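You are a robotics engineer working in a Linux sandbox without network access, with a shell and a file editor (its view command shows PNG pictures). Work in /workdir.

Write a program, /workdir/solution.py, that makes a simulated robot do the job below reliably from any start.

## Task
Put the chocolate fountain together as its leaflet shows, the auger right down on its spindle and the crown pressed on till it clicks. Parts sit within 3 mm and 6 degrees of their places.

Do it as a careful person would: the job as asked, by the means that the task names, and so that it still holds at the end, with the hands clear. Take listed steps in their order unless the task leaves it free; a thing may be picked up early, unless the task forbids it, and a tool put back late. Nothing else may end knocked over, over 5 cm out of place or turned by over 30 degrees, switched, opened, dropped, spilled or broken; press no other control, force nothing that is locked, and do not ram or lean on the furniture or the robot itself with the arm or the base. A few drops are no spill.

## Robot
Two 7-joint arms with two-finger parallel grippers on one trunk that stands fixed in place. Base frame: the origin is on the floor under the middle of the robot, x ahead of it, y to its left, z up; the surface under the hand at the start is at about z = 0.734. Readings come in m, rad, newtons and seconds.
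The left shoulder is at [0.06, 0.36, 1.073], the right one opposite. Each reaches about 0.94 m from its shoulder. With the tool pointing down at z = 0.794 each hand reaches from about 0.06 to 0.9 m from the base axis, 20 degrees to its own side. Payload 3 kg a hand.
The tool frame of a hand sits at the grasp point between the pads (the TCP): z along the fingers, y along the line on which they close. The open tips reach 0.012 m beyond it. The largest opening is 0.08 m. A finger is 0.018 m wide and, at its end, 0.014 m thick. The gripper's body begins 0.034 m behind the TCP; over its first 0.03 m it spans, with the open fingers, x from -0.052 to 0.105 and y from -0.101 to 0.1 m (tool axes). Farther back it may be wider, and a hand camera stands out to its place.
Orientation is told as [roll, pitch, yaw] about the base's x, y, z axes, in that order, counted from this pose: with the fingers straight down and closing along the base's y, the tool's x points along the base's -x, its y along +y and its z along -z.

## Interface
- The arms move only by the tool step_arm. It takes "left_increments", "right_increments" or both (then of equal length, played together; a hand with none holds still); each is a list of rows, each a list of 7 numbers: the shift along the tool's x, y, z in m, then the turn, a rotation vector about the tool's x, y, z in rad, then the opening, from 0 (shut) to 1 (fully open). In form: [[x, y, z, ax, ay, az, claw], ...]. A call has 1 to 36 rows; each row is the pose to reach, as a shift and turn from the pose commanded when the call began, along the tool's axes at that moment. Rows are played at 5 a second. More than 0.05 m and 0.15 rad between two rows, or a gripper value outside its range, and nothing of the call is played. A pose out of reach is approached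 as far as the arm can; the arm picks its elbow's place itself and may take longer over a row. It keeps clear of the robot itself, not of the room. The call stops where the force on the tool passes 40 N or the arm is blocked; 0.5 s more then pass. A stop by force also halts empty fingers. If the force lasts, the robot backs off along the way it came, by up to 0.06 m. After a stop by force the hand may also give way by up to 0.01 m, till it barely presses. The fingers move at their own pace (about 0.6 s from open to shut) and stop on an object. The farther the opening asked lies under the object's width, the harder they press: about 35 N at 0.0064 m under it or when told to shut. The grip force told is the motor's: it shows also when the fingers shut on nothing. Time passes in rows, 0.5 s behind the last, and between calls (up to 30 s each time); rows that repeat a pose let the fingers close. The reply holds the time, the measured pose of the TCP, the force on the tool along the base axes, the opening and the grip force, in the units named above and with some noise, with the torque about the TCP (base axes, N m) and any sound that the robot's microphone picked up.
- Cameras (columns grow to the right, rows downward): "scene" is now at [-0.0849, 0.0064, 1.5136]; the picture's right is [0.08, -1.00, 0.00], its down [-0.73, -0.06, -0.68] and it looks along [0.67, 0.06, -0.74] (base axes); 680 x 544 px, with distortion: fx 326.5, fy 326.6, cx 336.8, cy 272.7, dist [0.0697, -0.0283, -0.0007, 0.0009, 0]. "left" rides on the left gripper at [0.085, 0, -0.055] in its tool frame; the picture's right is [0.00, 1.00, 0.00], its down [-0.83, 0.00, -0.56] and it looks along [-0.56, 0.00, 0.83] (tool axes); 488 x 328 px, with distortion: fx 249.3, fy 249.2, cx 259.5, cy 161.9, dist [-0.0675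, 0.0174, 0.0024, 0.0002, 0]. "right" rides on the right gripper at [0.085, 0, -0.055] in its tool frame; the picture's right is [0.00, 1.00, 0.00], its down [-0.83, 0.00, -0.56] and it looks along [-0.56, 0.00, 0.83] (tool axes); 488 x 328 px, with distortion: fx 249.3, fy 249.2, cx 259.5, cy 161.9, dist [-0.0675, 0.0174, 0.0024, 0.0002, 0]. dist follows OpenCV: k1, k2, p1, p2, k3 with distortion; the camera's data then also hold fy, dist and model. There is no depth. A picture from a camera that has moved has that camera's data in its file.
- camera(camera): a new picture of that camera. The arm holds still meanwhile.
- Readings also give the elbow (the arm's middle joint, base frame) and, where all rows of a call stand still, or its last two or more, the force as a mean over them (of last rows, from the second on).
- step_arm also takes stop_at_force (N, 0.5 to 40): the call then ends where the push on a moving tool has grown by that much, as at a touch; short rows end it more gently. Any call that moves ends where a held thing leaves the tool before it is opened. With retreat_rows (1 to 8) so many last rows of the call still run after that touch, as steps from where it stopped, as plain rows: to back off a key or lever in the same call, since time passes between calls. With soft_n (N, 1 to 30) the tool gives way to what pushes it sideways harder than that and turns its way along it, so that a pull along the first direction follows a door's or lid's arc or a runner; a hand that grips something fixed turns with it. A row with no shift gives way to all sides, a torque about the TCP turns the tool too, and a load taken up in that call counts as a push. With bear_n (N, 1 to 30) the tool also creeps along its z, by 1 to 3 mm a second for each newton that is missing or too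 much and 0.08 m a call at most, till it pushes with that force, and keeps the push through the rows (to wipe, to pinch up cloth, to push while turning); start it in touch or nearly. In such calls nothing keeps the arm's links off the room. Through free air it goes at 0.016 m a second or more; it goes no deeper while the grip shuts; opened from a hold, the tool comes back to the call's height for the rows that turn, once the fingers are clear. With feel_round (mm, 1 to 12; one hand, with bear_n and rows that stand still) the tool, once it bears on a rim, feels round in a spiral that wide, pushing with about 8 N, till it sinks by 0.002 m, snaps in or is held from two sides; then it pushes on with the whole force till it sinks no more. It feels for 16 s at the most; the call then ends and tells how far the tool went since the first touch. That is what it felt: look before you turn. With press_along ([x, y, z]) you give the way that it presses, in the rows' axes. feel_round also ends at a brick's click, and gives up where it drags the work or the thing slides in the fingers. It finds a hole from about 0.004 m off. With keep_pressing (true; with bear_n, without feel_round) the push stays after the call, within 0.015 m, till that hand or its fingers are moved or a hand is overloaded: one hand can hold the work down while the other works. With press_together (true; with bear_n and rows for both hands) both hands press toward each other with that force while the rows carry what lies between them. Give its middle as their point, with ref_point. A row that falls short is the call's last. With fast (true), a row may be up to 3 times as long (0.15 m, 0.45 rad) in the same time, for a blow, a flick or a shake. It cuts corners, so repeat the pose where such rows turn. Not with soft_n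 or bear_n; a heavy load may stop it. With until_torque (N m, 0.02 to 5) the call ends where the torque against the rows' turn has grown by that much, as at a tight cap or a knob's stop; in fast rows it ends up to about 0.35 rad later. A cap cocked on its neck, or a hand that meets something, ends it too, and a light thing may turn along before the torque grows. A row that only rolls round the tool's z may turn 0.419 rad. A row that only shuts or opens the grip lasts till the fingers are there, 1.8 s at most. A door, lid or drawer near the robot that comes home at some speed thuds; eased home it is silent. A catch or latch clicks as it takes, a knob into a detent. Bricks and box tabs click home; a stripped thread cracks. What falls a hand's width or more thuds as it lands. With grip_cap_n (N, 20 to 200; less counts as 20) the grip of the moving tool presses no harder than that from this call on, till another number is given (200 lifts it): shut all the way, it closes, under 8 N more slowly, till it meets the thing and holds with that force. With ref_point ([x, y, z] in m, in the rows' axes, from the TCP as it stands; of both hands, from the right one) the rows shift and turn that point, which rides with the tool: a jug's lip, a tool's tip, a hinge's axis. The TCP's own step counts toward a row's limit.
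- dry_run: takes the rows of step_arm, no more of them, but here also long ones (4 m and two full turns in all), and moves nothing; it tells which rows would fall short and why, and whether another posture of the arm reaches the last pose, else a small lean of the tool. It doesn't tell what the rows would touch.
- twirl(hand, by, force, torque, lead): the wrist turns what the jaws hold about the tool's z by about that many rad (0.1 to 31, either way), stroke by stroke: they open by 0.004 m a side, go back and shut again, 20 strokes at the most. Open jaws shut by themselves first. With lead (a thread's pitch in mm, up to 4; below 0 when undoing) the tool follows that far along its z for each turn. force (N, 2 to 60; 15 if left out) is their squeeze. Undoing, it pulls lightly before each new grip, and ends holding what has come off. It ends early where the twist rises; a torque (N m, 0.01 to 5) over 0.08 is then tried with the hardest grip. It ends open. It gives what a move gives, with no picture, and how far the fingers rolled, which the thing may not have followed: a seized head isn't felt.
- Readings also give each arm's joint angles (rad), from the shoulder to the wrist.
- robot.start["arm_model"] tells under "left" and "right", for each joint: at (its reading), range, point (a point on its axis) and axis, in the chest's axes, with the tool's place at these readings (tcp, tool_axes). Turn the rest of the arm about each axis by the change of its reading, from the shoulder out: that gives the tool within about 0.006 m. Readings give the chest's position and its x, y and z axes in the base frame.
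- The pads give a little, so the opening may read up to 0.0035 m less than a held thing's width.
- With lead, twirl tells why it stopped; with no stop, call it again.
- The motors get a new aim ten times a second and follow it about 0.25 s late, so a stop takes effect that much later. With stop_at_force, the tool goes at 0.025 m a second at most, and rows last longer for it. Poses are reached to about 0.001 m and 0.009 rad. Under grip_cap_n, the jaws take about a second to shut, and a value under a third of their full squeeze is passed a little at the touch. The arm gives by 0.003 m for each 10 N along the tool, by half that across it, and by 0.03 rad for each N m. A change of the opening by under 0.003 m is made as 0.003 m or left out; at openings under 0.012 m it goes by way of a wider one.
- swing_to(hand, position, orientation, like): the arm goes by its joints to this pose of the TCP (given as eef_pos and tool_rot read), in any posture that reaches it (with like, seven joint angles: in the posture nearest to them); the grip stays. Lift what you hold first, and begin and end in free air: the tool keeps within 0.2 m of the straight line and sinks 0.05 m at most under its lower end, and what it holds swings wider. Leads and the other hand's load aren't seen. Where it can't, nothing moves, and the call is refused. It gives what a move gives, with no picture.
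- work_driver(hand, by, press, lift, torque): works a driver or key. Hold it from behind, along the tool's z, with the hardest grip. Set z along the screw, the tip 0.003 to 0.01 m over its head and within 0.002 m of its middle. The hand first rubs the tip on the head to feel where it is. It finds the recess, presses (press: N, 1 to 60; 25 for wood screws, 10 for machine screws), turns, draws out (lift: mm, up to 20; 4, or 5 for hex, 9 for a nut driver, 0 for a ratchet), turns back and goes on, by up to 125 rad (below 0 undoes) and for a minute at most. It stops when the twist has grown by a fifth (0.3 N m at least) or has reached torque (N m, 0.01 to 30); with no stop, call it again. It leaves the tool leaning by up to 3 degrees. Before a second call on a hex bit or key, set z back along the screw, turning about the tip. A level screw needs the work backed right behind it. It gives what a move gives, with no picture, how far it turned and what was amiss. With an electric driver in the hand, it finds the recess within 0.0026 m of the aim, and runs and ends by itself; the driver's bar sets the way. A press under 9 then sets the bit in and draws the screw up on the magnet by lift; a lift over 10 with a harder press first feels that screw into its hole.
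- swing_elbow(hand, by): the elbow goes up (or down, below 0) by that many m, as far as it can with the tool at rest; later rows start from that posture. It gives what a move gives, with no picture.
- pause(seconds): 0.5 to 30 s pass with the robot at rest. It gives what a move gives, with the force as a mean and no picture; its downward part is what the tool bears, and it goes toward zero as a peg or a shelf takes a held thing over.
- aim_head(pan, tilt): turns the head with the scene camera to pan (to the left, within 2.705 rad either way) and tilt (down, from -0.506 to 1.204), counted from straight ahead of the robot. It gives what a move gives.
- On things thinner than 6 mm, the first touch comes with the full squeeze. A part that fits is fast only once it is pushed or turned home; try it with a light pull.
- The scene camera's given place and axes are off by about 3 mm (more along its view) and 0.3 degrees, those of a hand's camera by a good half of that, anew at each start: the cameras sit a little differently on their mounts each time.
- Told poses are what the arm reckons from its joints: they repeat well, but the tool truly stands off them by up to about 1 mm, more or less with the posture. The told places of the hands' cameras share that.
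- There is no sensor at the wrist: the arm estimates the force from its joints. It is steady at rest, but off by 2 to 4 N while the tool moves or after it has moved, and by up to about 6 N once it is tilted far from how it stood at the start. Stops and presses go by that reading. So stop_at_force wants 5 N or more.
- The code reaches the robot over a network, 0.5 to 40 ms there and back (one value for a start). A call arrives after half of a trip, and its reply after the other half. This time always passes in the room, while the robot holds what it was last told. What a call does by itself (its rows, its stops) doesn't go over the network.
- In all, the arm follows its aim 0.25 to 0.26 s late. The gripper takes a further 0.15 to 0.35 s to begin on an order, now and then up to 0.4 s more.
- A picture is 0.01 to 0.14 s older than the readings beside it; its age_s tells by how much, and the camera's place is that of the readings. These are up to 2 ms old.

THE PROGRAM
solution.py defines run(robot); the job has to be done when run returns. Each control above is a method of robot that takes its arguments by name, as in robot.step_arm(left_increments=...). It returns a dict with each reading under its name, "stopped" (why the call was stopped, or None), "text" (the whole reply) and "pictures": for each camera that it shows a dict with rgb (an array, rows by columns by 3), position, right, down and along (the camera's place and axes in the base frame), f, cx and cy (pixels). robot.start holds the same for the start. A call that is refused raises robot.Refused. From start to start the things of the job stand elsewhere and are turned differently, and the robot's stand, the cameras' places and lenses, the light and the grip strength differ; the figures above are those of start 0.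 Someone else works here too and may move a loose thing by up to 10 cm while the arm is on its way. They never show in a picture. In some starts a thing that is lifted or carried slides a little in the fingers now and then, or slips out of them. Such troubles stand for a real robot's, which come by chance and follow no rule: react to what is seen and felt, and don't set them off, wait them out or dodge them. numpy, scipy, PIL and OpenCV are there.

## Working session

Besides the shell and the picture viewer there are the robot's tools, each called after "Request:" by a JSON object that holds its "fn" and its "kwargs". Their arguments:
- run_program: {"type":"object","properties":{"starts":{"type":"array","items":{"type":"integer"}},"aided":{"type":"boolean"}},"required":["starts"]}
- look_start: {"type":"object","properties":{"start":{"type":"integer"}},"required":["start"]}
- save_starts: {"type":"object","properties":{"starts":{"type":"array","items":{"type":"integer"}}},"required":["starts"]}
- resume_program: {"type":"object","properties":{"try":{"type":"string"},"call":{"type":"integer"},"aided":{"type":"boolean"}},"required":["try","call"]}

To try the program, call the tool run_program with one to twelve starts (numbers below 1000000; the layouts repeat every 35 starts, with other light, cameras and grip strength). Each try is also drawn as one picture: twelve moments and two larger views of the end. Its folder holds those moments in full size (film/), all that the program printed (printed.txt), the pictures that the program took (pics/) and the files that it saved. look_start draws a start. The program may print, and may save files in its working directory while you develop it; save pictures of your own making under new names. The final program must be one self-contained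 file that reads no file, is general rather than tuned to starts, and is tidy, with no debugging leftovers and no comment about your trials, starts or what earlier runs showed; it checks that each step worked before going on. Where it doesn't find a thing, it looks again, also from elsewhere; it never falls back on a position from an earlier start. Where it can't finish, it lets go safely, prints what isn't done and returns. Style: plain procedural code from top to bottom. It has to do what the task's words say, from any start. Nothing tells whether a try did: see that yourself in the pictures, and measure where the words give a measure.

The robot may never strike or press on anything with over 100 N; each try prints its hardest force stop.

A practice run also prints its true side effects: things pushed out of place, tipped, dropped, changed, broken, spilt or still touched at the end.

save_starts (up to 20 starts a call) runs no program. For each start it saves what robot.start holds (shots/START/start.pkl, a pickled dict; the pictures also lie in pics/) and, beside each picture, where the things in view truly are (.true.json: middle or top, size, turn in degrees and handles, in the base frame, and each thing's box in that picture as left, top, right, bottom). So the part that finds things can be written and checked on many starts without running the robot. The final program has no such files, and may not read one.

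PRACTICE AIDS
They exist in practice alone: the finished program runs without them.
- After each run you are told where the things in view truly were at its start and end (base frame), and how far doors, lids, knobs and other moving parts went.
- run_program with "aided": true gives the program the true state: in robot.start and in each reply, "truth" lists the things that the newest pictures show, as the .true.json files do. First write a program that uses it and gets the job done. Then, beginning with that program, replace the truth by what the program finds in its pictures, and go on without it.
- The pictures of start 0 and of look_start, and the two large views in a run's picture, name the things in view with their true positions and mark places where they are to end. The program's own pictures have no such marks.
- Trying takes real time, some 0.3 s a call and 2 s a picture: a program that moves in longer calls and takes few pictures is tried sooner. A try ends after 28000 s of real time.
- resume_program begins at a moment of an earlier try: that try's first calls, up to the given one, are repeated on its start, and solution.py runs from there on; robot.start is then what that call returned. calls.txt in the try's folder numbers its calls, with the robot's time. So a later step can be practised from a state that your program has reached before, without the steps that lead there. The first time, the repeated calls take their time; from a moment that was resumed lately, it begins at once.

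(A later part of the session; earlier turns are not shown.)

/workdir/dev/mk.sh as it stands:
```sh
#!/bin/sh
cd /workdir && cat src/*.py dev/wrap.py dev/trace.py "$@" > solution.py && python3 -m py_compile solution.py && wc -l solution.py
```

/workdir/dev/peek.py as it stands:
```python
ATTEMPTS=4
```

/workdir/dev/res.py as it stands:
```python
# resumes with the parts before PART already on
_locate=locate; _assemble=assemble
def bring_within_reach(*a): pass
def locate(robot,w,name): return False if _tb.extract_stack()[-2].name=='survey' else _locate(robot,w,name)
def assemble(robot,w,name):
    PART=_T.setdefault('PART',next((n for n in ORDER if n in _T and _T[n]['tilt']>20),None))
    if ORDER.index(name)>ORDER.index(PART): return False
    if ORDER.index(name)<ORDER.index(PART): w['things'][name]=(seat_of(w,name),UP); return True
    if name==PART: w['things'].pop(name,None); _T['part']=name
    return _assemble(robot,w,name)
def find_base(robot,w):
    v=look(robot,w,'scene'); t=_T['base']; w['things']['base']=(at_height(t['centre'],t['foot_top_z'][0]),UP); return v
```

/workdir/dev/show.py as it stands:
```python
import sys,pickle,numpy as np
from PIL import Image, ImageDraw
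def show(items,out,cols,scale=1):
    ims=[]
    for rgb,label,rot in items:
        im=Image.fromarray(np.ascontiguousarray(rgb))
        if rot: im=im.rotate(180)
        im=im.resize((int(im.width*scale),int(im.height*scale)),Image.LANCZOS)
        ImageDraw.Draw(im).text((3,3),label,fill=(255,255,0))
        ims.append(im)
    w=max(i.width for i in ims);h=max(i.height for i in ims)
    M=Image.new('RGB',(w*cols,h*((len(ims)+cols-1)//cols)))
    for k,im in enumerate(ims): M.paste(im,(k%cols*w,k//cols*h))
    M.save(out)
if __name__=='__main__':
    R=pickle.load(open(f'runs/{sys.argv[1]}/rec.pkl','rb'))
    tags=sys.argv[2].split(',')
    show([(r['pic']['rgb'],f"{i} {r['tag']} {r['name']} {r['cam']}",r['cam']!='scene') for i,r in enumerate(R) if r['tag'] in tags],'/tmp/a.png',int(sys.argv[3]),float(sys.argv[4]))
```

Request:
{"fn": "run_program", "kwargs": {"starts": [82,83,84,85,86,87,88,89,90,91,92,93], "aided": false}}

```text
start 82: the program ran to its end; ended at 283 s after 175 calls; force stops 0; side effects: none; picture: runs/038_start82/film.png
truly, at the start (base frame, m): fountain base middle [0.746, 0.112, 0.777], turned -63.0 degrees; fountain column middle [0.586, 0.054, 0.798], turned 45.0 degrees; fountain auger middle [0.675, -0.079, 0.821], turned -88.0 degrees; large fountain tier middle [0.562, 0.231, 0.747], turned 43.0 degrees; small fountain tier middle [0.828, -0.042, 0.745], turned 37.0 degrees; fountain crown middle [0.761, -0.146, 0.739], turned 169.0 degrees; auger stand middle [0.675, -0.079, 0.75], turned -88.0 degrees
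truly, at the end (base frame, m): fountain base middle [0.746, 0.112, 0.777], turned -63.0 degrees; fountain column middle [0.747, 0.111, 0.864], turned 60.0 degrees; fountain auger middle [0.746, 0.112, 0.879], turned -74.0 degrees; large fountain tier middle [0.747, 0.111, 0.846], turned 43.0 degrees; small fountain tier middle [0.747, 0.111, 0.893], turned 52.0 degrees; fountain crown middle [0.747, 0.111, 0.933], turned -171.0 degrees
The fountain is put together.

start 83: the program ran to its end; ended at 290 s after 179 calls; force stops 0; side effects: none; picture: runs/038_start83/film.png
truly, at the start (base frame, m): fountain base middle [0.648, 0.039, 0.769], turned -15.0 degrees; fountain column middle [0.548, 0.187, 0.79], turned 126.0 degrees; fountain auger middle [0.436, -0.02, 0.813], turned -123.0 degrees; large fountain tier middle [0.821, 0.234, 0.739], turned -109.0 degrees; small fountain tier middle [0.499, -0.187, 0.738], turned -130.0 degrees; fountain crown middle [0.352, -0.085, 0.731], turned 122.0 degrees; fountain leaflet middle [0.814, -0.226, 0.853], turned -120.0 degrees; auger stand middle [0.436, -0.02, 0.743], turned -123.0 degrees
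truly, at the end (base frame, m): fountain base middle [0.648, 0.039, 0.769], turned -15.0 degrees; fountain column middle [0.648, 0.039, 0.856], turned 106.0 degrees; fountain auger middle [0.648, 0.039, 0.871], turned -142.0 degrees; large fountain tier middle [0.648, 0.039, 0.839], turned -150.0 degrees; small fountain tier middle [0.648, 0.039, 0.886], turned -174.0 degrees; fountain crown middle [0.648, 0.039, 0.925], turned 152.0 degrees
The fountain is put together.

start 84: the program ran to its end; ended at 309 s after 194 calls; force stops 0; side effects: none; picture: runs/038_start84/film.png
truly, at the start (base frame, m): fountain base middle [0.647, 0.121, 0.782], turned 100.0 degrees; fountain column middle [0.452, 0.022, 0.803], turned -119.0 degrees; fountain auger middle [0.454, -0.084, 0.826], turned -98.0 degrees; large fountain tier middle [0.619, 0.355, 0.752], turned -172.0 degrees; small fountain tier middle [0.662, -0.09, 0.75], turned 139.0 degrees; fountain crown middle [0.491, -0.194, 0.744], turned 90.0 degrees; auger stand middle [0.454, -0.084, 0.756], turned -98.0 degrees; fountain leaflet middle [0.902, 0.063, 0.866], turned -85.0 degrees
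truly, at the end (base frame, m): fountain base middle [0.647, 0.121, 0.782], turned 100.0 degrees; fountain column middle [0.647, 0.121, 0.869], turned -105.0 degrees; fountain auger middle [0.647, 0.122, 0.884], turned -68.0 degrees; large fountain tier middle [0.646, 0.121, 0.851], turned -165.0 degrees; small fountain tier middle [0.647, 0.121, 0.898], turned -173.0 degrees; fountain crown middle [0.647, 0.121, 0.938], turned 120.0 degrees
The fountain is put together.

start 85: the program ran to its end; ended at 216 s after 139 calls; force stops 0; side effects: none; picture: runs/038_start85/film.png
truly, at the start (base frame, m): fountain base middle [0.612, 0.175, 0.769], turned -39.0 degrees; fountain column middle [0.782, 0.081, 0.79], turned 156.0 degrees; fountain auger middle [0.505, 0.048, 0.813], turned -106.0 degrees; large fountain tier middle [0.834, 0.292, 0.739], turned 33.0 degrees; small fountain tier middle [0.692, -0.057, 0.737], turned -162.0 degrees; fountain crown middle [0.575, -0.013, 0.731], turned 30.0 degrees; auger stand middle [0.505, 0.048, 0.743], turned -106.0 degrees
truly, at the end (base frame, m): fountain base middle [0.612, 0.175, 0.769], turned -39.0 degrees; fountain column middle [0.612, 0.175, 0.856], turned 157.0 degrees; fountain auger middle [0.612, 0.175, 0.871], turned -92.0 degrees; large fountain tier middle [0.612, 0.175, 0.838], turned -42.0 degrees; small fountain tier middle [0.612, 0.175, 0.885], turned -89.0 degrees; fountain crown middle [0.612, 0.175, 0.925], turned 46.0 degrees
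The fountain is put together.

start 86: the program ran to its end; ended at 284 s after 177 calls; force stops 0; side effects: none; picture: runs/038_start86/film.png
truly, at the start (base frame, m): fountain base middle [0.681, -0.107, 0.783], turned -60.0 degrees; fountain column middle [0.713, 0.11, 0.804], turned 132.0 degrees; fountain auger middle [0.472, -0.153, 0.827], turned -170.0 degrees; large fountain tier middle [0.866, -0.036, 0.753], turned -44.0 degrees; small fountain tier middle [0.549, -0.285, 0.751], turned 26.0 degrees; fountain crown middle [0.33, -0.122, 0.745], turned 139.0 degrees; fountain leaflet middle [0.789, -0.352, 0.867], turned -149.0 degrees
truly, at the end (base frame, m): fountain base middle [0.681, -0.107, 0.783], turned -60.0 degrees; fountain column middle [0.681, -0.108, 0.87], turned 117.0 degrees; fountain auger middle [0.681, -0.107, 0.885], turned -170.0 degrees; large fountain tier middle [0.681, -0.108, 0.852], turned -131.0 degrees; small fountain tier middle [0.681, -0.108, 0.899], turned 47.0 degrees; fountain crown middle [0.681, -0.108, 0.939], turned 131.0 degrees
The fountain is put together.

start 87: the program ran to its end; ended at 241 s after 151 calls; force stops 0; side effects: none; picture: runs/038_start87/film.png
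truly, at the start (base frame, m): fountain base middle [0.63, 0.113, 0.771], turned 116.0 degrees; fountain column middle [0.732, 0.284, 0.792], turned -175.0 degrees; fountain auger middle [0.547, -0.04, 0.815], turned -129.0 degrees; large fountain tier middle [0.882, 0.219, 0.741], turned -104.0 degrees; small fountain tier middle [0.69, -0.141, 0.739], turned 60.0 degrees; fountain crown middle [0.499, -0.111, 0.733], turned 37.0 degrees; auger stand middle [0.547, -0.04, 0.745], turned -129.0 degrees; fountain leaflet middle [0.906, -0.205, 0.855], turned -125.0 degrees
truly, at the end (base frame, m): fountain base middle [0.63, 0.113, 0.771], turned 116.0 degrees; fountain column middle [0.63, 0.114, 0.858], turned 169.0 degrees; fountain auger middle [0.63, 0.113, 0.873], turned -113.0 degrees; large fountain tier middle [0.63, 0.114, 0.84], turned 166.0 degrees; small fountain tier middle [0.63, 0.114, 0.887], turned 119.0 degrees; fountain crown middle [0.63, 0.114, 0.927], turned 67.0 degrees
The fountain is put together.

start 88: the program ran to its end; ended at 258 s after 164 calls; force stops 0; side effects: none; picture: runs/038_start88/film.png
truly, at the start (base frame, m): fountain base middle [0.703, 0.084, 0.783], turned -131.0 degrees; fountain column middle [0.635, 0.23, 0.804], turned -167.0 degrees; fountain auger middle [0.494, 0.1, 0.827], turned -130.0 degrees; large fountain tier middle [0.815, 0.332, 0.753], turned 9.0 degrees; small fountain tier middle [0.696, -0.111, 0.751], turned -34.0 degrees; fountain crown middle [0.576, -0.171, 0.745], turned -22.0 degrees; auger stand middle [0.494, 0.1, 0.757], turned -130.0 degrees; fountain leaflet middle [0.909, -0.141, 0.867], turned -123.0 degrees
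truly, at the end (base frame, m): fountain base middle [0.703, 0.084, 0.783], turned -131.0 degrees; fountain column middle [0.703, 0.084, 0.87], turned 179.0 degrees; fountain auger middle [0.703, 0.084, 0.885], turned -116.0 degrees; large fountain tier middle [0.703, 0.084, 0.852], turned -20.0 degrees; small fountain tier middle [0.703, 0.084, 0.899], turned 9.0 degrees; fountain crown middle [0.703, 0.084, 0.939], turned 8.0 degrees
The fountain is put together.

start 89: the program ran to its end; ended at 221 s after 143 calls; force stops 0; side effects: none; picture: runs/038_start89/film.png
truly, at the start (base frame, m): fountain base middle [0.66, 0.119, 0.785], turned -108.0 degrees; fountain column middle [0.529, 0.172, 0.806], turned -76.0 degrees; fountain auger middle [0.542, -0.015, 0.829], turned -111.0 degrees; large fountain tier middle [0.686, 0.325, 0.755], turned 107.0 degrees; small fountain tier middle [0.614, -0.147, 0.753], turned 49.0 degrees; fountain crown middle [0.502, -0.099, 0.747], turned -142.0 degrees; auger stand middle [0.542, -0.015, 0.759], turned -111.0 degrees
truly, at the end (base frame, m): fountain base middle [0.66, 0.119, 0.785], turned -108.0 degrees; fountain column middle [0.66, 0.119, 0.872], turned -76.0 degrees; fountain auger middle [0.66, 0.119, 0.887], turned -96.0 degrees; large fountain tier middle [0.66, 0.119, 0.854], turned 92.0 degrees; small fountain tier middle [0.66, 0.119, 0.901], turned 3.0 degrees; fountain crown middle [0.66, 0.119, 0.941], turned -112.0 degrees
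The fountain is put together.

start 90: the program ran to its end; ended at 269 s after 168 calls; force stops 0; side effects: none; picture: runs/038_start90/film.png
truly, at the start (base frame, m): fountain base middle [0.665, 0.036, 0.776], turned -169.0 degrees; fountain column middle [0.69, 0.246, 0.797], turned 113.0 degrees; fountain auger middle [0.475, -0.045, 0.82], turned -94.0 degrees; large fountain tier middle [0.856, 0.157, 0.746], turned -25.0 degrees; small fountain tier middle [0.563, -0.137, 0.744], turned -12.0 degrees; fountain crown middle [0.504, -0.237, 0.738], turned 63.0 degrees; auger stand middle [0.475, -0.045, 0.749], turned -94.0 degrees; fountain leaflet middle [0.877, -0.16, 0.86], turned -132.0 degrees
truly, at the end (base frame, m): fountain base middle [0.665, 0.036, 0.776], turned -169.0 degrees; fountain column middle [0.665, 0.036, 0.863], turned 98.0 degrees; fountain auger middle [0.665, 0.036, 0.878], turned -43.0 degrees; large fountain tier middle [0.665, 0.036, 0.845], turned -86.0 degrees; small fountain tier middle [0.665, 0.036, 0.892], turned 3.0 degrees; fountain crown middle [0.665, 0.036, 0.932], turned 77.0 degrees
The fountain is put together.

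start 91: the program ran to its end; ended at 224 s after 143 calls; force stops 0; side effects: none; picture: runs/038_start91/film.png
truly, at the start (base frame, m): fountain base middle [0.652, 0.079, 0.788], turned 68.0 degrees; fountain column middle [0.576, 0.293, 0.809], turned 139.0 degrees; fountain auger middle [0.415, 0.092, 0.832], turned -134.0 degrees; large fountain tier middle [0.729, 0.337, 0.758], turned -147.0 degrees; small fountain tier middle [0.582, -0.112, 0.756], turned -22.0 degrees; fountain crown middle [0.499, -0.017, 0.75], turned -175.0 degrees; auger stand middle [0.415, 0.092, 0.762], turned -134.0 degrees; fountain leaflet middle [0.841, -0.113, 0.872], turned -124.0 degrees
truly, at the end (base frame, m): fountain base middle [0.652, 0.079, 0.788], turned 68.0 degrees; fountain column middle [0.652, 0.079, 0.875], turned 122.0 degrees; fountain auger middle [0.652, 0.079, 0.89], turned -117.0 degrees; large fountain tier middle [0.652, 0.079, 0.857], turned -178.0 degrees; small fountain tier middle [0.652, 0.08, 0.904], turned 8.0 degrees; fountain crown middle [0.652, 0.079, 0.944], turned -160.0 degrees
The fountain is put together.

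start 92: the program ran to its end; ended at 344 s after 218 calls; force stops 0; side effects: none; picture: runs/038_start92/film.png
truly, at the start (base frame, m): fountain base middle [0.68, 0.144, 0.776], turned -136.0 degrees; fountain column middle [0.604, 0.014, 0.797], turned -146.0 degrees; fountain auger middle [0.486, 0.077, 0.82], turned -137.0 degrees; large fountain tier middle [0.797, 0.353, 0.746], turned 158.0 degrees; small fountain tier middle [0.584, -0.104, 0.744], turned 54.0 degrees; fountain crown middle [0.472, -0.04, 0.738], turned -148.0 degrees; auger stand middle [0.486, 0.077, 0.749], turned -137.0 degrees; fountain leaflet middle [0.855, -0.046, 0.859], turned -117.0 degrees
truly, at the end (base frame, m): fountain base middle [0.68, 0.144, 0.776], turned -136.0 degrees; fountain column middle [0.68, 0.144, 0.863], turned -130.0 degrees; fountain auger middle [0.68, 0.144, 0.878], turned -122.0 degrees; large fountain tier middle [0.68, 0.143, 0.845], turned 118.0 degrees; small fountain tier middle [0.68, 0.144, 0.892], turned 100.0 degrees; fountain crown middle [0.68, 0.144, 0.932], turned -130.0 degrees
The fountain is put together.

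start 93: the program ran to its end; ended at 288 s after 176 calls; force stops 0; side effects: none; picture: runs/038_start93/film.png
truly, at the start (base frame, m): fountain base middle [0.709, 0.026, 0.784], turned 138.0 degrees; fountain column middle [0.604, 0.119, 0.805], turned -111.0 degrees; fountain auger middle [0.471, 0.033, 0.828], turned -141.0 degrees; large fountain tier middle [0.903, 0.177, 0.754], turned -126.0 degrees; small fountain tier middle [0.579, -0.176, 0.752], turned -133.0 degrees; fountain crown middle [0.548, -0.06, 0.746], turned 113.0 degrees; auger stand middle [0.471, 0.033, 0.758], turned -141.0 degrees; fountain leaflet middle [0.897, -0.156, 0.868], turned -147.0 degrees
truly, at the end (base frame, m): fountain base middle [0.709, 0.026, 0.784], turned 138.0 degrees; fountain column middle [0.709, 0.027, 0.871], turned -126.0 degrees; fountain auger middle [0.709, 0.026, 0.886], turned -159.0 degrees; large fountain tier middle [0.709, 0.026, 0.853], turned 174.0 degrees; small fountain tier middle [0.709, 0.027, 0.9], turned -120.0 degrees; fountain crown middle [0.709, 0.027, 0.94], turned 128.0 degrees
The fountain is put together.
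```

View /workdir/runs/038_start92/film.png

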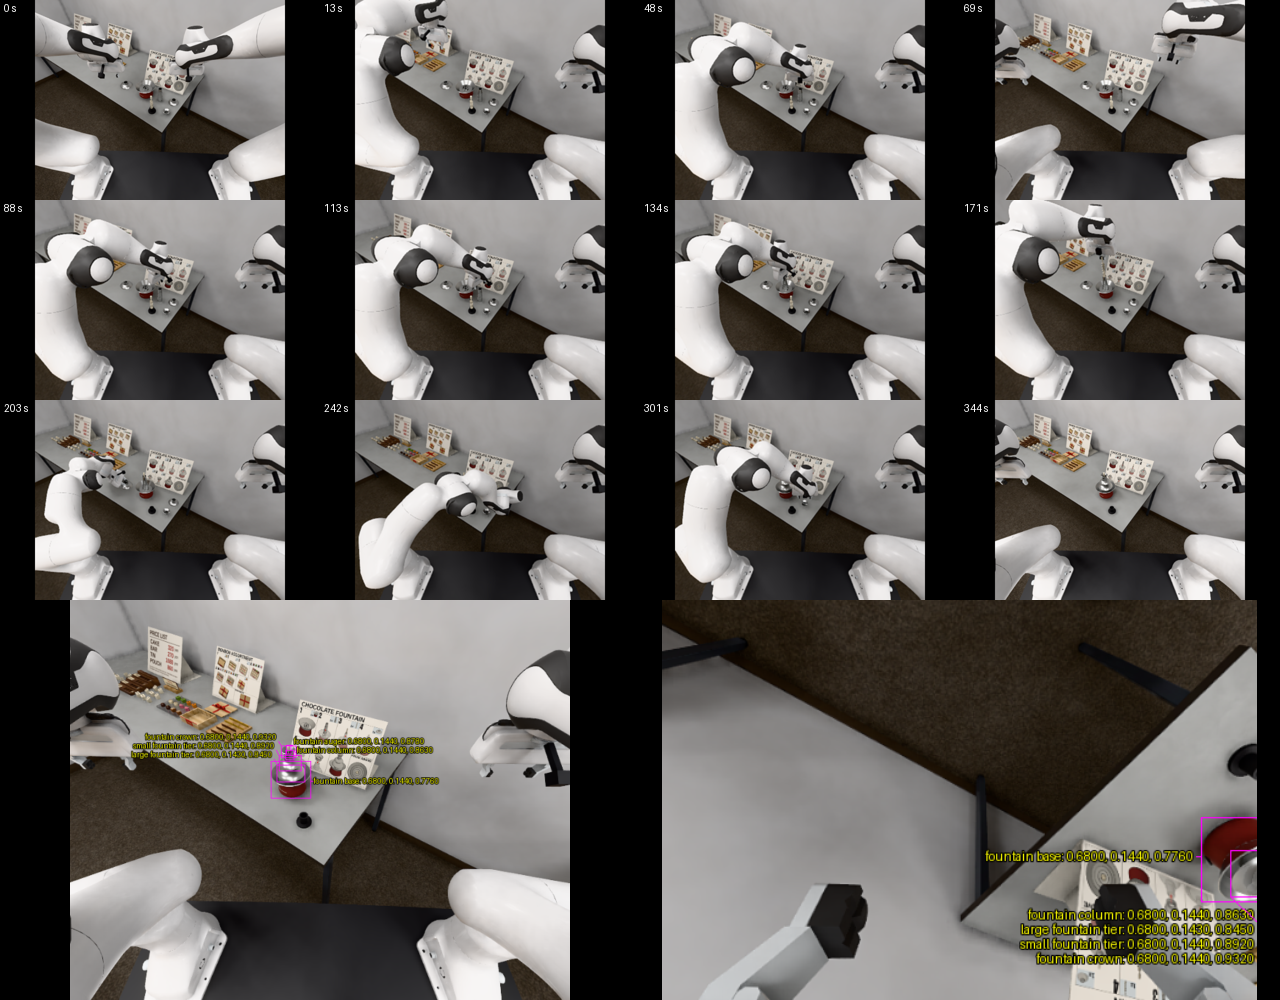

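Request:
{"fn": "run_program", "kwargs": {"starts": [94,95,96,97,98,99,100,101,102,103,104,105], "aided": false}}

```text
start 94: the program ran to its end; ended at 293 s after 183 calls; force stops 0; side effects: none; picture: runs/039_start94/film.png
truly, at the start (base frame, m): fountain base middle [0.686, 0.015, 0.784], turned -131.0 degrees; fountain column middle [0.541, 0.114, 0.805], turned -23.0 degrees; fountain auger middle [0.521, -0.043, 0.828], turned -171.0 degrees; large fountain tier middle [0.828, 0.151, 0.754], turned 147.0 degrees; small fountain tier middle [0.565, -0.204, 0.752], turned 51.0 degrees; fountain crown middle [0.445, -0.11, 0.746], turned 18.0 degrees; auger stand middle [0.521, -0.043, 0.757], turned -171.0 degrees; fountain leaflet middle [0.819, -0.246, 0.867], turned -138.0 degrees
truly, at the end (base frame, m): fountain base middle [0.686, 0.015, 0.784], turned -131.0 degrees; fountain column middle [0.686, 0.015, 0.871], turned -38.0 degrees; fountain auger middle [0.686, 0.015, 0.886], turned -126.0 degrees; large fountain tier middle [0.686, 0.015, 0.853], turned 116.0 degrees; small fountain tier middle [0.687, 0.015, 0.9], turned 65.0 degrees; fountain crown middle [0.686, 0.015, 0.94], turned 34.0 degrees
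The fountain is put together.

start 95: the program ran to its end; ended at 228 s after 146 calls; force stops 0; side effects: none; picture: runs/039_start95/film.png
truly, at the start (base frame, m): fountain base middle [0.683, -0.002, 0.789], turned 136.0 degrees; fountain column middle [0.586, 0.122, 0.81], turned -17.0 degrees; fountain auger middle [0.487, 0.029, 0.833], turned -144.0 degrees; large fountain tier middle [0.866, 0.182, 0.759], turned 137.0 degrees; small fountain tier middle [0.625, -0.164, 0.757], turned -132.0 degrees; fountain crown middle [0.514, -0.113, 0.751], turned 51.0 degrees; auger stand middle [0.487, 0.029, 0.762], turned -144.0 degrees
truly, at the end (base frame, m): fountain base middle [0.683, -0.002, 0.789], turned 136.0 degrees; fountain column middle [0.683, -0.002, 0.876], turned -31.0 degrees; fountain auger middle [0.683, -0.002, 0.891], turned -159.0 degrees; large fountain tier middle [0.683, -0.002, 0.858], turned 92.0 degrees; small fountain tier middle [0.683, -0.002, 0.905], turned -99.0 degrees; fountain crown middle [0.683, -0.002, 0.945], turned 66.0 degrees
The fountain is put together.

start 96: the program ran to its end; ended at 303 s after 202 calls; force stops 0; side effects: none; picture: runs/039_start96/film.png
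truly, at the start (base frame, m): fountain base middle [0.656, 0.185, 0.787], turned -122.0 degrees; fountain column middle [0.749, 0.277, 0.808], turned 49.0 degrees; fountain auger middle [0.489, 0.197, 0.831], turned -115.0 degrees; large fountain tier middle [0.82, 0.438, 0.757], turned -169.0 degrees; small fountain tier middle [0.605, -0.026, 0.756], turned 131.0 degrees; fountain crown middle [0.493, 0.065, 0.749], turned 62.0 degrees; auger stand middle [0.489, 0.197, 0.761], turned -115.0 degrees
truly, at the end (base frame, m): fountain base middle [0.656, 0.185, 0.787], turned -122.0 degrees; fountain column middle [0.655, 0.184, 0.874], turned 33.0 degrees; fountain auger middle [0.656, 0.184, 0.889], turned -115.0 degrees; large fountain tier middle [0.655, 0.184, 0.856], turned 121.0 degrees; small fountain tier middle [0.655, 0.184, 0.904], turned 161.0 degrees; fountain crown middle [0.655, 0.184, 0.943], turned 128.0 degrees
The fountain is put together.

start 97: the program ran to its end; ended at 244 s after 151 calls; force stops 0; side effects: none; picture: runs/039_start97/film.png
truly, at the start (base frame, m): fountain base middle [0.693, 0.115, 0.772], turned -29.0 degrees; fountain column middle [0.759, 0.256, 0.793], turned -4.0 degrees; fountain auger middle [0.551, 0.021, 0.816], turned -106.0 degrees; large fountain tier middle [0.909, 0.244, 0.742], turned -50.0 degrees; small fountain tier middle [0.699, -0.15, 0.741], turned 160.0 degrees; fountain crown middle [0.569, -0.11, 0.734], turned -131.0 degrees; auger stand middle [0.551, 0.021, 0.746], turned -106.0 degrees
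truly, at the end (base frame, m): fountain base middle [0.693, 0.115, 0.772], turned -29.0 degrees; fountain column middle [0.693, 0.115, 0.859], turned -19.0 degrees; fountain auger middle [0.693, 0.115, 0.874], turned -91.0 degrees; large fountain tier middle [0.693, 0.115, 0.842], turned -125.0 degrees; small fountain tier middle [0.693, 0.115, 0.888], turned 130.0 degrees; fountain crown middle [0.693, 0.115, 0.928], turned -116.0 degrees
The fountain is put together.

start 98: the program ran to its end; ended at 848 s after 169 calls; force stops 0; side effects: none; picture: runs/039_start98/film.png
truly, at the start (base frame, m): fountain base middle [0.729, 0.093, 0.787], turned -30.0 degrees; fountain column middle [0.708, 0.336, 0.808], turned 58.0 degrees; fountain auger middle [0.497, 0.016, 0.831], turned -133.0 degrees; large fountain tier middle [0.877, 0.249, 0.757], turned 93.0 degrees; small fountain tier middle [0.597, -0.033, 0.755], turned -153.0 degrees; fountain crown middle [0.446, -0.07, 0.749], turned 136.0 degrees; auger stand middle [0.497, 0.016, 0.761], turned -133.0 degrees
truly, at the end (base frame, m): fountain base middle [0.729, 0.093, 0.787], turned -30.0 degrees; fountain column middle [0.763, 0.437, 0.76], turned 167.0 degrees; fountain auger middle [0.497, 0.016, 0.831], turned -133.0 degrees; large fountain tier middle [0.877, 0.249, 0.757], turned 93.0 degrees; small fountain tier middle [0.597, -0.033, 0.755], turned -153.0 degrees; fountain crown middle [0.446, -0.07, 0.749], turned 136.0 degrees
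Not done: these parts are not on the fountain: column, auger, large tier, small tier, crown

start 99: the program ran to its end; ended at 273 s after 170 calls; force stops 0; side effects: none; picture: runs/039_start99/film.png
truly, at the start (base frame, m): fountain base middle [0.681, 0.041, 0.788], turned -123.0 degrees; fountain column middle [0.582, 0.211, 0.809], turned -173.0 degrees; fountain auger middle [0.495, 0.059, 0.832], turned -119.0 degrees; large fountain tier middle [0.806, 0.233, 0.758], turned 47.0 degrees; small fountain tier middle [0.592, -0.119, 0.756], turned 63.0 degrees; fountain crown middle [0.452, -0.027, 0.75], turned -124.0 degrees; fountain leaflet middle [0.916, -0.115, 0.872], turned -142.0 degrees; auger stand middle [0.495, 0.059, 0.762], turned -119.0 degrees
truly, at the end (base frame, m): fountain base middle [0.681, 0.041, 0.788], turned -123.0 degrees; fountain column middle [0.681, 0.042, 0.875], turned 167.0 degrees; fountain auger middle [0.681, 0.041, 0.89], turned -118.0 degrees; large fountain tier middle [0.68, 0.042, 0.857], turned 26.0 degrees; small fountain tier middle [0.681, 0.042, 0.904], turned 77.0 degrees; fountain crown middle [0.681, 0.042, 0.944], turned -109.0 degrees
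The fountain is put together.

start 100: the program ran to its end; ended at 227 s after 143 calls; force stops 0; side effects: none; picture: runs/039_start100/film.png
truly, at the start (base frame, m): fountain base middle [0.677, 0.108, 0.786], turned -98.0 degrees; fountain column middle [0.609, 0.315, 0.807], turned -179.0 degrees; fountain auger middle [0.573, -0.013, 0.83], turned -106.0 degrees; large fountain tier middle [0.739, 0.313, 0.756], turned 55.0 degrees; small fountain tier middle [0.766, -0.12, 0.754], turned -14.0 degrees; fountain crown middle [0.656, -0.098, 0.748], turned 132.0 degrees; auger stand middle [0.573, -0.013, 0.76], turned -106.0 degrees
truly, at the end (base frame, m): fountain base middle [0.677, 0.108, 0.786], turned -98.0 degrees; fountain column middle [0.677, 0.107, 0.873], turned 167.0 degrees; fountain auger middle [0.677, 0.108, 0.888], turned -93.0 degrees; large fountain tier middle [0.677, 0.107, 0.855], turned 26.0 degrees; small fountain tier middle [0.677, 0.107, 0.902], turned 1.0 degrees; fountain crown middle [0.677, 0.107, 0.942], turned 147.0 degrees
The fountain is put together.

start 101: the program ran to its end; ended at 222 s after 145 calls; force stops 0; side effects: none; picture: runs/039_start101/film.png
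truly, at the start (base frame, m): fountain base middle [0.584, 0.094, 0.785], turned -6.0 degrees; fountain column middle [0.532, 0.245, 0.806], turned 76.0 degrees; fountain auger middle [0.432, -0.042, 0.829], turned -92.0 degrees; large fountain tier middle [0.699, 0.304, 0.755], turned -41.0 degrees; small fountain tier middle [0.644, -0.106, 0.753], turned -13.0 degrees; fountain crown middle [0.54, -0.112, 0.747], turned 149.0 degrees; fountain leaflet middle [0.894, 0.091, 0.869], turned -100.0 degrees; auger stand middle [0.432, -0.042, 0.759], turned -92.0 degrees
truly, at the end (base frame, m): fountain base middle [0.584, 0.094, 0.785], turned -6.0 degrees; fountain column middle [0.584, 0.095, 0.872], turned 60.0 degrees; fountain auger middle [0.584, 0.094, 0.887], turned -77.0 degrees; large fountain tier middle [0.583, 0.095, 0.854], turned -87.0 degrees; small fountain tier middle [0.584, 0.095, 0.901], turned 2.0 degrees; fountain crown middle [0.584, 0.095, 0.941], turned 164.0 degrees
The fountain is put together.

start 102: the program ran to its end; ended at 216 s after 141 calls; force stops 0; side effects: none; picture: runs/039_start102/film.png
truly, at the start (base frame, m): fountain base middle [0.693, 0.267, 0.789], turned 148.0 degrees; fountain column middle [0.553, 0.365, 0.81], turned -28.0 degrees; fountain auger middle [0.504, 0.252, 0.833], turned -138.0 degrees; large fountain tier middle [0.728, 0.513, 0.759], turned -164.0 degrees; small fountain tier middle [0.405, 0.115, 0.757], turned -132.0 degrees; fountain crown middle [0.573, 0.096, 0.751], turned 0.0 degrees; fountain leaflet middle [0.885, 0.073, 0.873], turned -110.0 degrees; auger stand middle [0.504, 0.252, 0.762], turned -138.0 degrees
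truly, at the end (base frame, m): fountain base middle [0.693, 0.267, 0.789], turned 148.0 degrees; fountain column middle [0.693, 0.267, 0.876], turned -43.0 degrees; fountain auger middle [0.693, 0.267, 0.891], turned -140.0 degrees; large fountain tier middle [0.693, 0.266, 0.858], turned 167.0 degrees; small fountain tier middle [0.693, 0.267, 0.905], turned -147.0 degrees; fountain crown middle [0.693, 0.267, 0.945], turned 15.0 degrees
The fountain is put together.

start 103: the program ran to its end; ended at 225 s after 144 calls; force stops 0; side effects: none; picture: runs/039_start103/film.png
truly, at the start (base frame, m): fountain base middle [0.695, 0.112, 0.774], turned -123.0 degrees; fountain column middle [0.717, 0.309, 0.795], turned 46.0 degrees; fountain auger middle [0.55, -0.012, 0.818], turned -119.0 degrees; large fountain tier middle [0.889, 0.293, 0.744], turned 52.0 degrees; small fountain tier middle [0.627, -0.123, 0.742], turned 13.0 degrees; fountain crown middle [0.447, 0.015, 0.736], turned 53.0 degrees; auger stand middle [0.55, -0.012, 0.747], turned -119.0 degrees
truly, at the end (base frame, m): fountain base middle [0.695, 0.112, 0.774], turned -123.0 degrees; fountain column middle [0.696, 0.112, 0.861], turned 31.0 degrees; fountain auger middle [0.695, 0.112, 0.876], turned -137.0 degrees; large fountain tier middle [0.695, 0.112, 0.843], turned -9.0 degrees; small fountain tier middle [0.695, 0.112, 0.89], turned 59.0 degrees; fountain crown middle [0.696, 0.112, 0.93], turned 67.0 degrees
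The fountain is put together.

start 104: the program ran to its end; ended at 260 s after 150 calls; force stops 0; side effects: none; picture: runs/039_start104/film.png
truly, at the start (base frame, m): fountain base middle [0.609, 0.125, 0.783], turned -72.0 degrees; fountain column middle [0.509, 0.38, 0.804], turned -59.0 degrees; fountain auger middle [0.57, -0.043, 0.827], turned -111.0 degrees; large fountain tier middle [0.67, 0.361, 0.753], turned 89.0 degrees; small fountain tier middle [0.709, -0.113, 0.752], turned -5.0 degrees; fountain crown middle [0.461, -0.106, 0.745], turned 15.0 degrees; auger stand middle [0.57, -0.043, 0.757], turned -111.0 degrees; fountain leaflet middle [0.893, 0.099, 0.867], turned -88.0 degrees
truly, at the end (base frame, m): fountain base middle [0.609, 0.125, 0.783], turned -72.0 degrees; fountain column middle [0.609, 0.125, 0.87], turned -89.0 degrees; fountain auger middle [0.609, 0.125, 0.885], turned -62.0 degrees; large fountain tier middle [0.609, 0.125, 0.853], turned 59.0 degrees; small fountain tier middle [0.609, 0.125, 0.899], turned 85.0 degrees; fountain crown middle [0.609, 0.125, 0.939], turned 45.0 degrees
The fountain is put together.

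start 105: the program ran to its end; ended at 237 s after 148 calls; force stops 0; side effects: none; picture: runs/039_start105/film.png
truly, at the start (base frame, m): fountain base middle [0.591, 0.141, 0.775], turned -128.0 degrees; fountain column middle [0.736, 0.342, 0.796], turned 137.0 degrees; fountain auger middle [0.459, 0.062, 0.819], turned -132.0 degrees; large fountain tier middle [0.802, 0.232, 0.745], turned 70.0 degrees; small fountain tier middle [0.554, -0.062, 0.743], turned -9.0 degrees; fountain crown middle [0.419, -0.037, 0.737], turned -10.0 degrees; fountain leaflet middle [0.824, -0.096, 0.859], turned -121.0 degrees; auger stand middle [0.459, 0.062, 0.749], turned -132.0 degrees
truly, at the end (base frame, m): fountain base middle [0.591, 0.141, 0.775], turned -128.0 degrees; fountain column middle [0.591, 0.141, 0.862], turned 121.0 degrees; fountain auger middle [0.591, 0.141, 0.877], turned -116.0 degrees; large fountain tier middle [0.591, 0.141, 0.844], turned -4.0 degrees; small fountain tier middle [0.591, 0.141, 0.891], turned 36.0 degrees; fountain crown middle [0.591, 0.141, 0.931], turned 19.0 degrees
The fountain is put together.
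```

View /workdir/runs/039_start98/film.png

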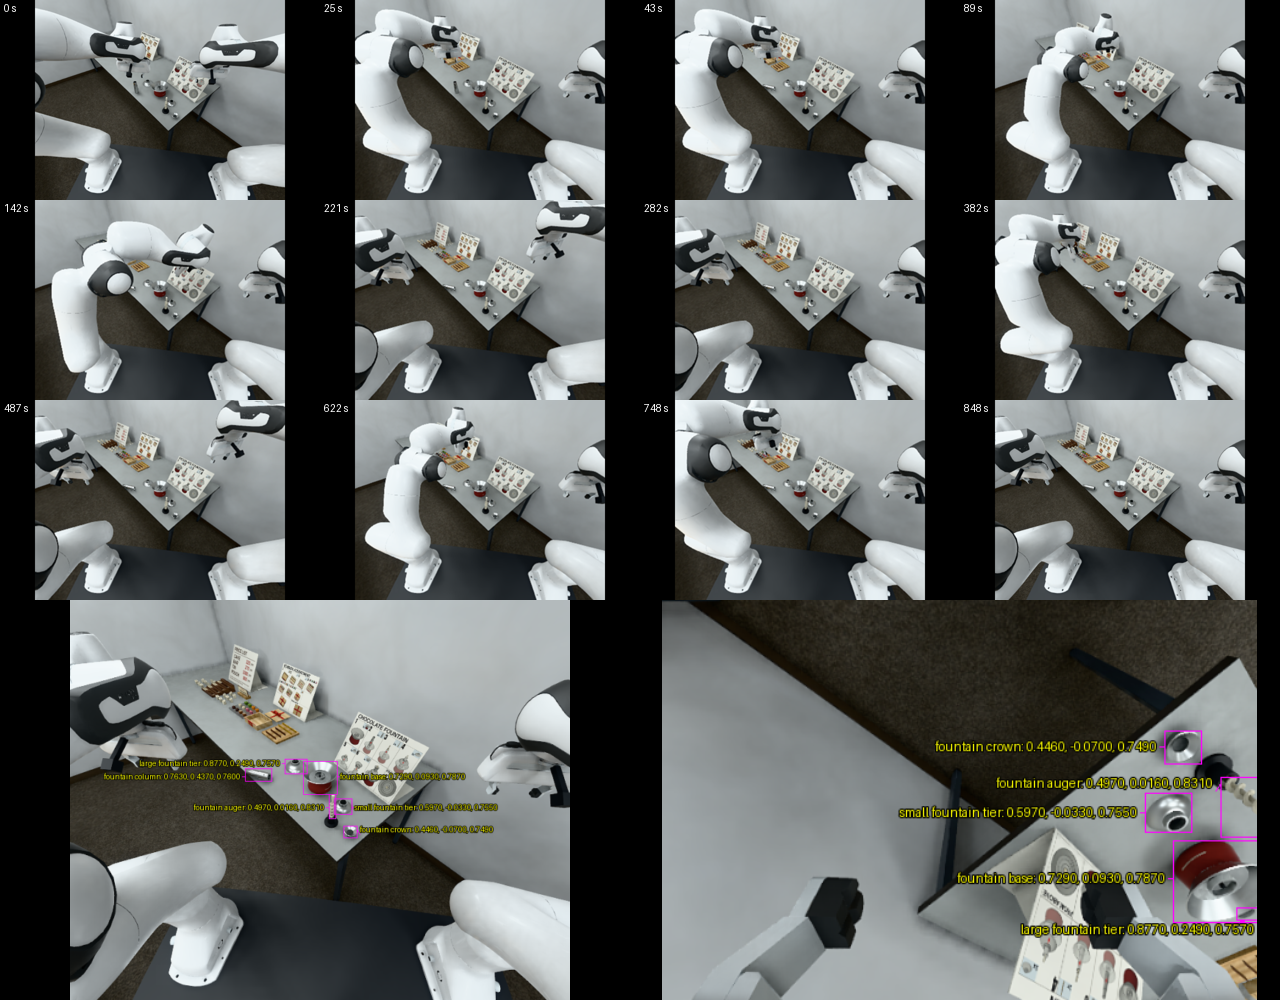

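```bash
cd /workdir && cat dev/mm.py dev/load.py; awk '{printf "%s:%s:%s ", $1,int($2),substr($4,1,2)}' runs/039_start98/calls.txt; echo; ls runs/039_start98/pics | head -8; ls runs/039_start98/pics | wc -l; cat runs/039_start98/pics/$(ls runs/039_start98/pics | grep json | tail -1) | head -c 700
```

```text
import sys,glob,cv2,numpy as np
d=sys.argv[1]; a=int(sys.argv[2]) if len(sys.argv)>2 else 0; b=int(sys.argv[3]) if len(sys.argv)>3 else 999
fs=sorted(glob.glob(f'runs/{d}/pics/*.png'))[a:b]; W,H=200,134; ims=[]
for k,f in enumerate(fs):
    im=cv2.resize(cv2.imread(f),(W,H),interpolation=cv2.INTER_AREA); cv2.putText(im,f.split('/')[-1][:-4],(2,11),0,.4,(0,255,0),1); ims.append(im)
while len(ims)%8: ims.append(ims[0]*0)
cv2.imwrite('/tmp/mm.png',np.vstack([np.hstack(ims[i:i+8]) for i in range(0,len(ims),8)])); print(len(fs))
import sys,pickle,json,glob,time
sys.path.insert(0,'/workdir/dev')
from show import show
ZOOM=2
for f in sorted(glob.glob('/workdir/src/*.py')): exec(compile(open(f).read(),f,'exec'))
def start(s): return pickle.load(open(f'/workdir/shots/{s}/start.pkl','rb'))
def rec(n): return pickle.load(open(f'/workdir/runs/{n}/rec.pkl','rb'))
np.set_printoptions(precision=2,suppress=True,linewidth=170)
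import os
def view_of(r,mounts=None):
    v=make_view(r['pic'])
    if r['cam']!='scene':
        v['tool']=tool_pose(r,r['cam'])
        if mounts is not None:
            v['eye']=v['eye']+v['tool'][1]@mounts[r['cam']]
            mask_fingers(v,r['reading'][r['cam']+'_finger_gap'])
    return v
def mounts_of(R): return {h:mount_error([in_tool_frame(view_of(r)) for r in [r for r in R if r['cam']==h and r['reading'][h+'_finger_gap']>0.0795][:3]]) for h in HANDS if any(r['cam']==h for r in R)}
def truth(r,n):
    t=r['T'][n]; return (np.array(t['centre'])-UP*t['size'][2]/2,UP)
def draw(v,things,z=1,edges=False,crop=None):
    im=np.clip(v['rgb'],0,255) if not edges else (np.clip(np.linalg.norm(v['edges'],axis=2),0,1)*255)[...,None].repeat(3,2)
    im=(im*np.where(v['free'][...,None]>0,1,[.8,.8,1])).astype(np.uint8)
    Q=[];A=[]
    for n,pose in things:
        P,T,W=outline(n,pose,v['eye']); Q+=list(project(v,pose[0]+P)); A+=list((sample(v,layer_for(n),pose[0]+P)*expected_edges(v,pose[0]+P,T,np.ones(len(P)))).sum(1))
    Q=np.array(Q).reshape(-1,2); o=np.zeros(2); size=(int(im.shape[1]*z),int(im.shape[0]*z))
    if crop:
        z=crop/(np.ptp(Q,axis=0).max()*1.1+10); o=(Q.max(0)+Q.min(0))/2-crop/2/z; size=(crop,crop)
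    im=cv2.warpAffine(im,np.array([[z,0,-o[0]*z],[0,z,-o[1]*z]]),size,flags=cv2.INTER_CUBIC)
    for q,a in zip(Q,A):
        if np.abs(q).max()<1e4: cv2.circle(im,tuple(((q-o)*z*16).astype(int)),14,(0,255,0) if a>.4 else (255,0,0),-1,cv2.LINE_AA,4)
    return im
1:1:sw 2:3:sw 3:3:ca 4:7:sw 5:9:sw 6:9:ca 7:12:sw 8:12:ca 9:14:sw 10:14:ca 11:25:sw 12:28:st 13:28:ca 14:29:st 15:32:st 16:32:ca 17:33:st 18:34:st 19:36:st 20:38:st 21:39:st 22:41:st 23:42:st 24:43:st 25:44:sw 26:44:ca 27:47:sw 28:49:sw 29:49:ca 30:80:sw 31:80:ca 32:88:sw 33:88:ca 34:90:sw 35:92:sw 36:92:ca 37:121:sw 38:121:ca 39:130:sw 40:130:ca 41:141:sw 42:141:ca 43:145:sw 44:148:sw 45:148:ca 46:176:sw 47:176:ca 48:185:sw 49:187:sw 50:187:ca 51:189:sw 52:191:sw 53:191:ca 54:220:sw 55:223:sw 56:225:sw 57:225:ca 58:232:sw 59:232:ca 60:235:sw 61:235:ca 62:267:sw 63:269:sw 64:271:sw 65:271:ca 66:279:sw 67:281:sw 68:284:sw 69:284:ca 70:286:sw 71:288:sw 72:288:ca 73:320:sw 74:322:sw 75:322:ca 76:328:sw 77:330:sw 78:333:sw 79:333:ca 80:348:sw 81:348:ca 82:350:sw 83:352:sw 84:352:ca 85:382:sw 86:382:ca 87:390:sw 88:390:ca 89:403:sw 90:403:ca 91:406:sw 92:408:sw 93:408:ca 94:439:sw 95:439:ca 96:449:sw 97:451:sw 98:451:ca 99:453:sw 100:454:sw 101:454:ca 102:487:sw 103:489:sw 104:492:sw 105:492:ca 106:501:sw 107:501:ca 108:503:sw 109:503:ca 110:533:sw 111:536:sw 112:538:sw 113:538:ca 114:548:sw 115:550:sw 116:553:sw 117:553:ca 118:556:sw 119:558:sw 120:558:ca 121:590:sw 122:592:sw 123:592:ca 124:599:sw 125:601:sw 126:604:sw 127:604:ca 128:619:sw 129:619:ca 130:621:sw 131:623:sw 132:623:ca 133:655:sw 134:655:ca 135:663:sw 136:663:ca 137:666:sw 138:668:sw 139:668:ca 140:699:sw 141:702:sw 142:702:ca 143:711:sw 144:711:ca 145:713:sw 146:716:sw 147:716:ca 148:748:sw 149:750:sw 150:751:sw 151:754:sw 152:754:ca 153:765:sw 154:767:sw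 155:768:sw 156:768:ca 157:771:sw 158:771:ca 159:800:sw 160:803:sw 161:805:sw 162:805:ca 163:807:sw 164:809:sw 165:809:ca 166:839:sw 167:841:sw 168:841:ca 169:848:sw 
000_left.json
000_left.png
000_right.json
000_right.png
000_scene.json
000_scene.png
003_scene.json
003_scene.png
120
{"position": [0.1857, -0.2981, 1.1709], "right": [-0.343, 0.9394, 0.0026], "down": [0.9101, 0.3316, 0.2485], "along": [0.2325, 0.0876, -0.9686], "f": 249.3, "cx": 259.5, "cy": 161.9, "fy": 249.2, "dist": [-0.0675, 0.0174, 0.0024, 0.0002, 0], "model": "radial", "age_s": 0.037}
```

```bash
cd /workdir && python3 dev/mm.py 039_start98 7 31; sh dev/mk.sh; cat dev/cases.py | head -40; cat dev/q7.py | head -40
```

```text
24
1673 solution.py
from load import *
SP=int(os.environ.get("SP",5))
def cases(prefixes):
    """(run, name, w, [records of consecutive look_down_at views], true centre, tilt)"""
    for d in sorted(sum((glob.glob(f'runs/{p}*') for p in prefixes),[])):
        R=rec(d[5:])
        if 'base' not in R[-1]['T']: continue
        M=None; k=4; last=None
        while k<len(R):
            if R[k]['tag']!='look_down_at': k+=1; continue
            j=k
            while j<len(R) and R[j]['tag']=='look_down_at': j+=1
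            n=R[k]['name']; G=R[k:min(j,k+2)]; k0=k; k=j
            if len(G)<2 or not any(n in r['fresh'] for r in G): continue
            T={**R[-1]['T'],**G[-1]['T']}; t=T[n]
            if 'leaflet' not in T: continue
            key=(n,tuple(np.round(t['centre'],2)))
            if key==last or t['centre'][2]<.6: continue
            last=key; M=M or mounts_of(R)
            w=dict(things={o:truth(G[-1],o) for o in ('base','stand')+ORDER if o in T and o!=n},table=T['base']['foot_top_z'][0])
            w['done']=[o for o in ORDER[:ORDER.index(n)] if on_tower(w,w['things'][o][0])]
            a=np.radians(T['leaflet']['yaw']+90); b=np.array([np.cos(a),np.sin(a),0]); w['leaflet']=(np.array(T['leaflet']['centre'])-b*0.0965,b)
            w['table spots']=find_table_spots(dict(w,things={o:truth(R[3],o) for o in ('base','stand')+ORDER if o in R[3]['T']}),[view_of(r,M) for r in R[:4]])
            yield f'{d[5:]}:{k0}',n,w,[view_of(r,M) for r in G],np.array(t['centre']),t['tilt']
def err(n,p,c): return np.linalg.norm(p[0]+half_height(n)*p[1]-c)/MM
if __name__=='__main__':
    for tag,n,w,V,c,tilt in cases(sys.argv[1:]):
        if tilt<5 or os.environ.get("N",n)!=n: continue
        o=f"{tag} {n} tt{tilt} z{(c[2]-w['table'])/MM:.0f}"
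        for anc in (1,):
            W=[stress_cream(w,anchored(w,v)) for v in V] if anc else V; t0=time.time()
            p,m=search(w,W,n,all_axes(FALLEN_TILTS[n],SP),c,.3); t1=time.time()
            q,k=search(w,W,n,all_axes(range(0,181,15),15),c,.3,4*MM,fountain_heights(w))
            o+=f" | table {m:.2f} e{err(n,p,c):.0f} ({t1-t0:.0f}s) fount {k:.2f} e{err(n,q,c):.0f} ({time.time()-t1:.0f}s)"
        print(o,flush=True)
from q5 import *
from q6 import top
I=[]
for n,seed,bad in (('column',1,(23,25,26)),('column',2,(16,23,26)),('auger',1,(20,26))):
  rng=np.random.default_rng(seed)
  for s in sorted(W2):
    w=lying(s,n,rng)
    if s in bad:
        im=top(w,n)
        for p in w['table spots']: cv2.circle(im,(int(200-p[1]*330),int(330-(p[0]-.2)*330)),0,(150,200,150))
        I.append((im,f'{s}',0)); print(s,n,[int(can_take(w,n,g,ACROSS_LEANS)) for g in GRIPS[n]])
show(I,'/tmp/a.png',4)
```

View /tmp/mm.png

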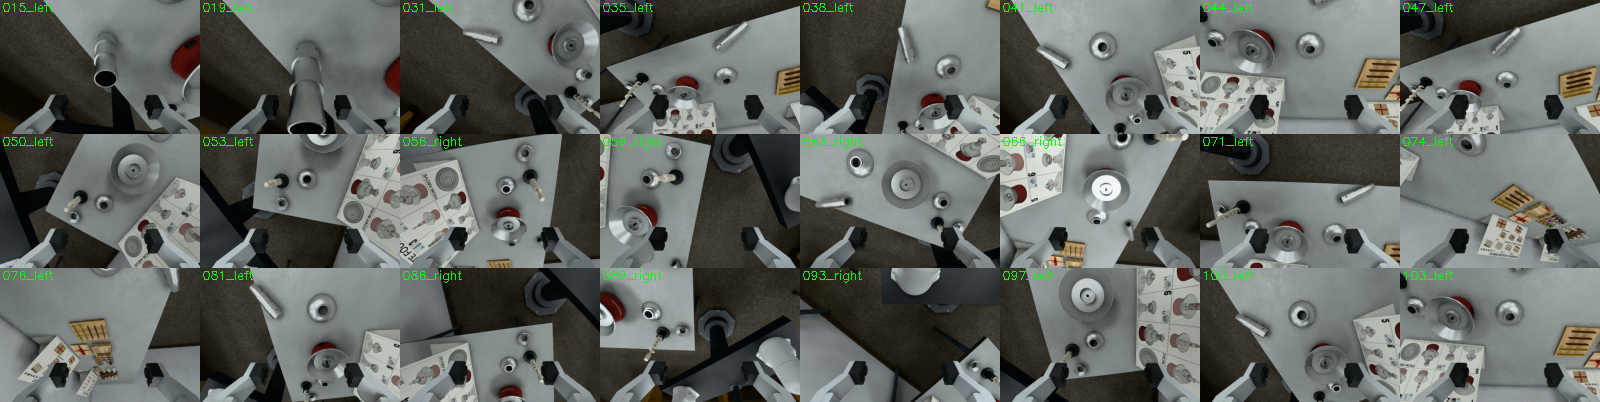

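```bash
cd /workdir && echo "ATTEMPTS=1" > dev/peek.py; cat >> dev/peek.py <<'EOF'
_sa=set_aside
def set_aside(robot,w,name):
    pickle.dump({k:v for k,v in w.items() if k not in('pad views',)}|{'reading':{a:b for a,b in w['reading'].items() if a not in('pictures','truth')}},open('w.pkl','wb'))
    return _sa(robot,w,name)
EOF
sh dev/mk.sh dev/res.py dev/peek.py
```

```text
1690 solution.py
```

Request:
{"fn": "resume_program", "kwargs": {"try": "039_start98", "call": 24, "aided": true}}

```text
start 98: the program ran to its end; ended at 355 s after 67 calls; force stops 0; side effects: none; picture: runs/040_start98/film.png
truly, at the start (base frame, m): fountain base middle [0.729, 0.093, 0.787], turned -30.0 degrees; fountain column middle [0.708, 0.336, 0.808], turned 58.0 degrees; fountain auger middle [0.497, 0.016, 0.831], turned -133.0 degrees; large fountain tier middle [0.877, 0.249, 0.757], turned 93.0 degrees; small fountain tier middle [0.597, -0.033, 0.755], turned -153.0 degrees; fountain crown middle [0.446, -0.07, 0.749], turned 136.0 degrees; auger stand middle [0.497, 0.016, 0.761], turned -133.0 degrees
truly, at the end (base frame, m): fountain base middle [0.729, 0.093, 0.787], turned -30.0 degrees; fountain column middle [0.763, 0.437, 0.76], turned 167.0 degrees; fountain auger middle [0.497, 0.016, 0.831], turned -133.0 degrees; large fountain tier middle [0.877, 0.249, 0.757], turned 93.0 degrees; small fountain tier middle [0.597, -0.033, 0.755], turned -153.0 degrees; fountain crown middle [0.446, -0.07, 0.749], turned 136.0 degrees
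Not done: these parts are not on the fountain: column, auger, large tier, small tier, crown
```

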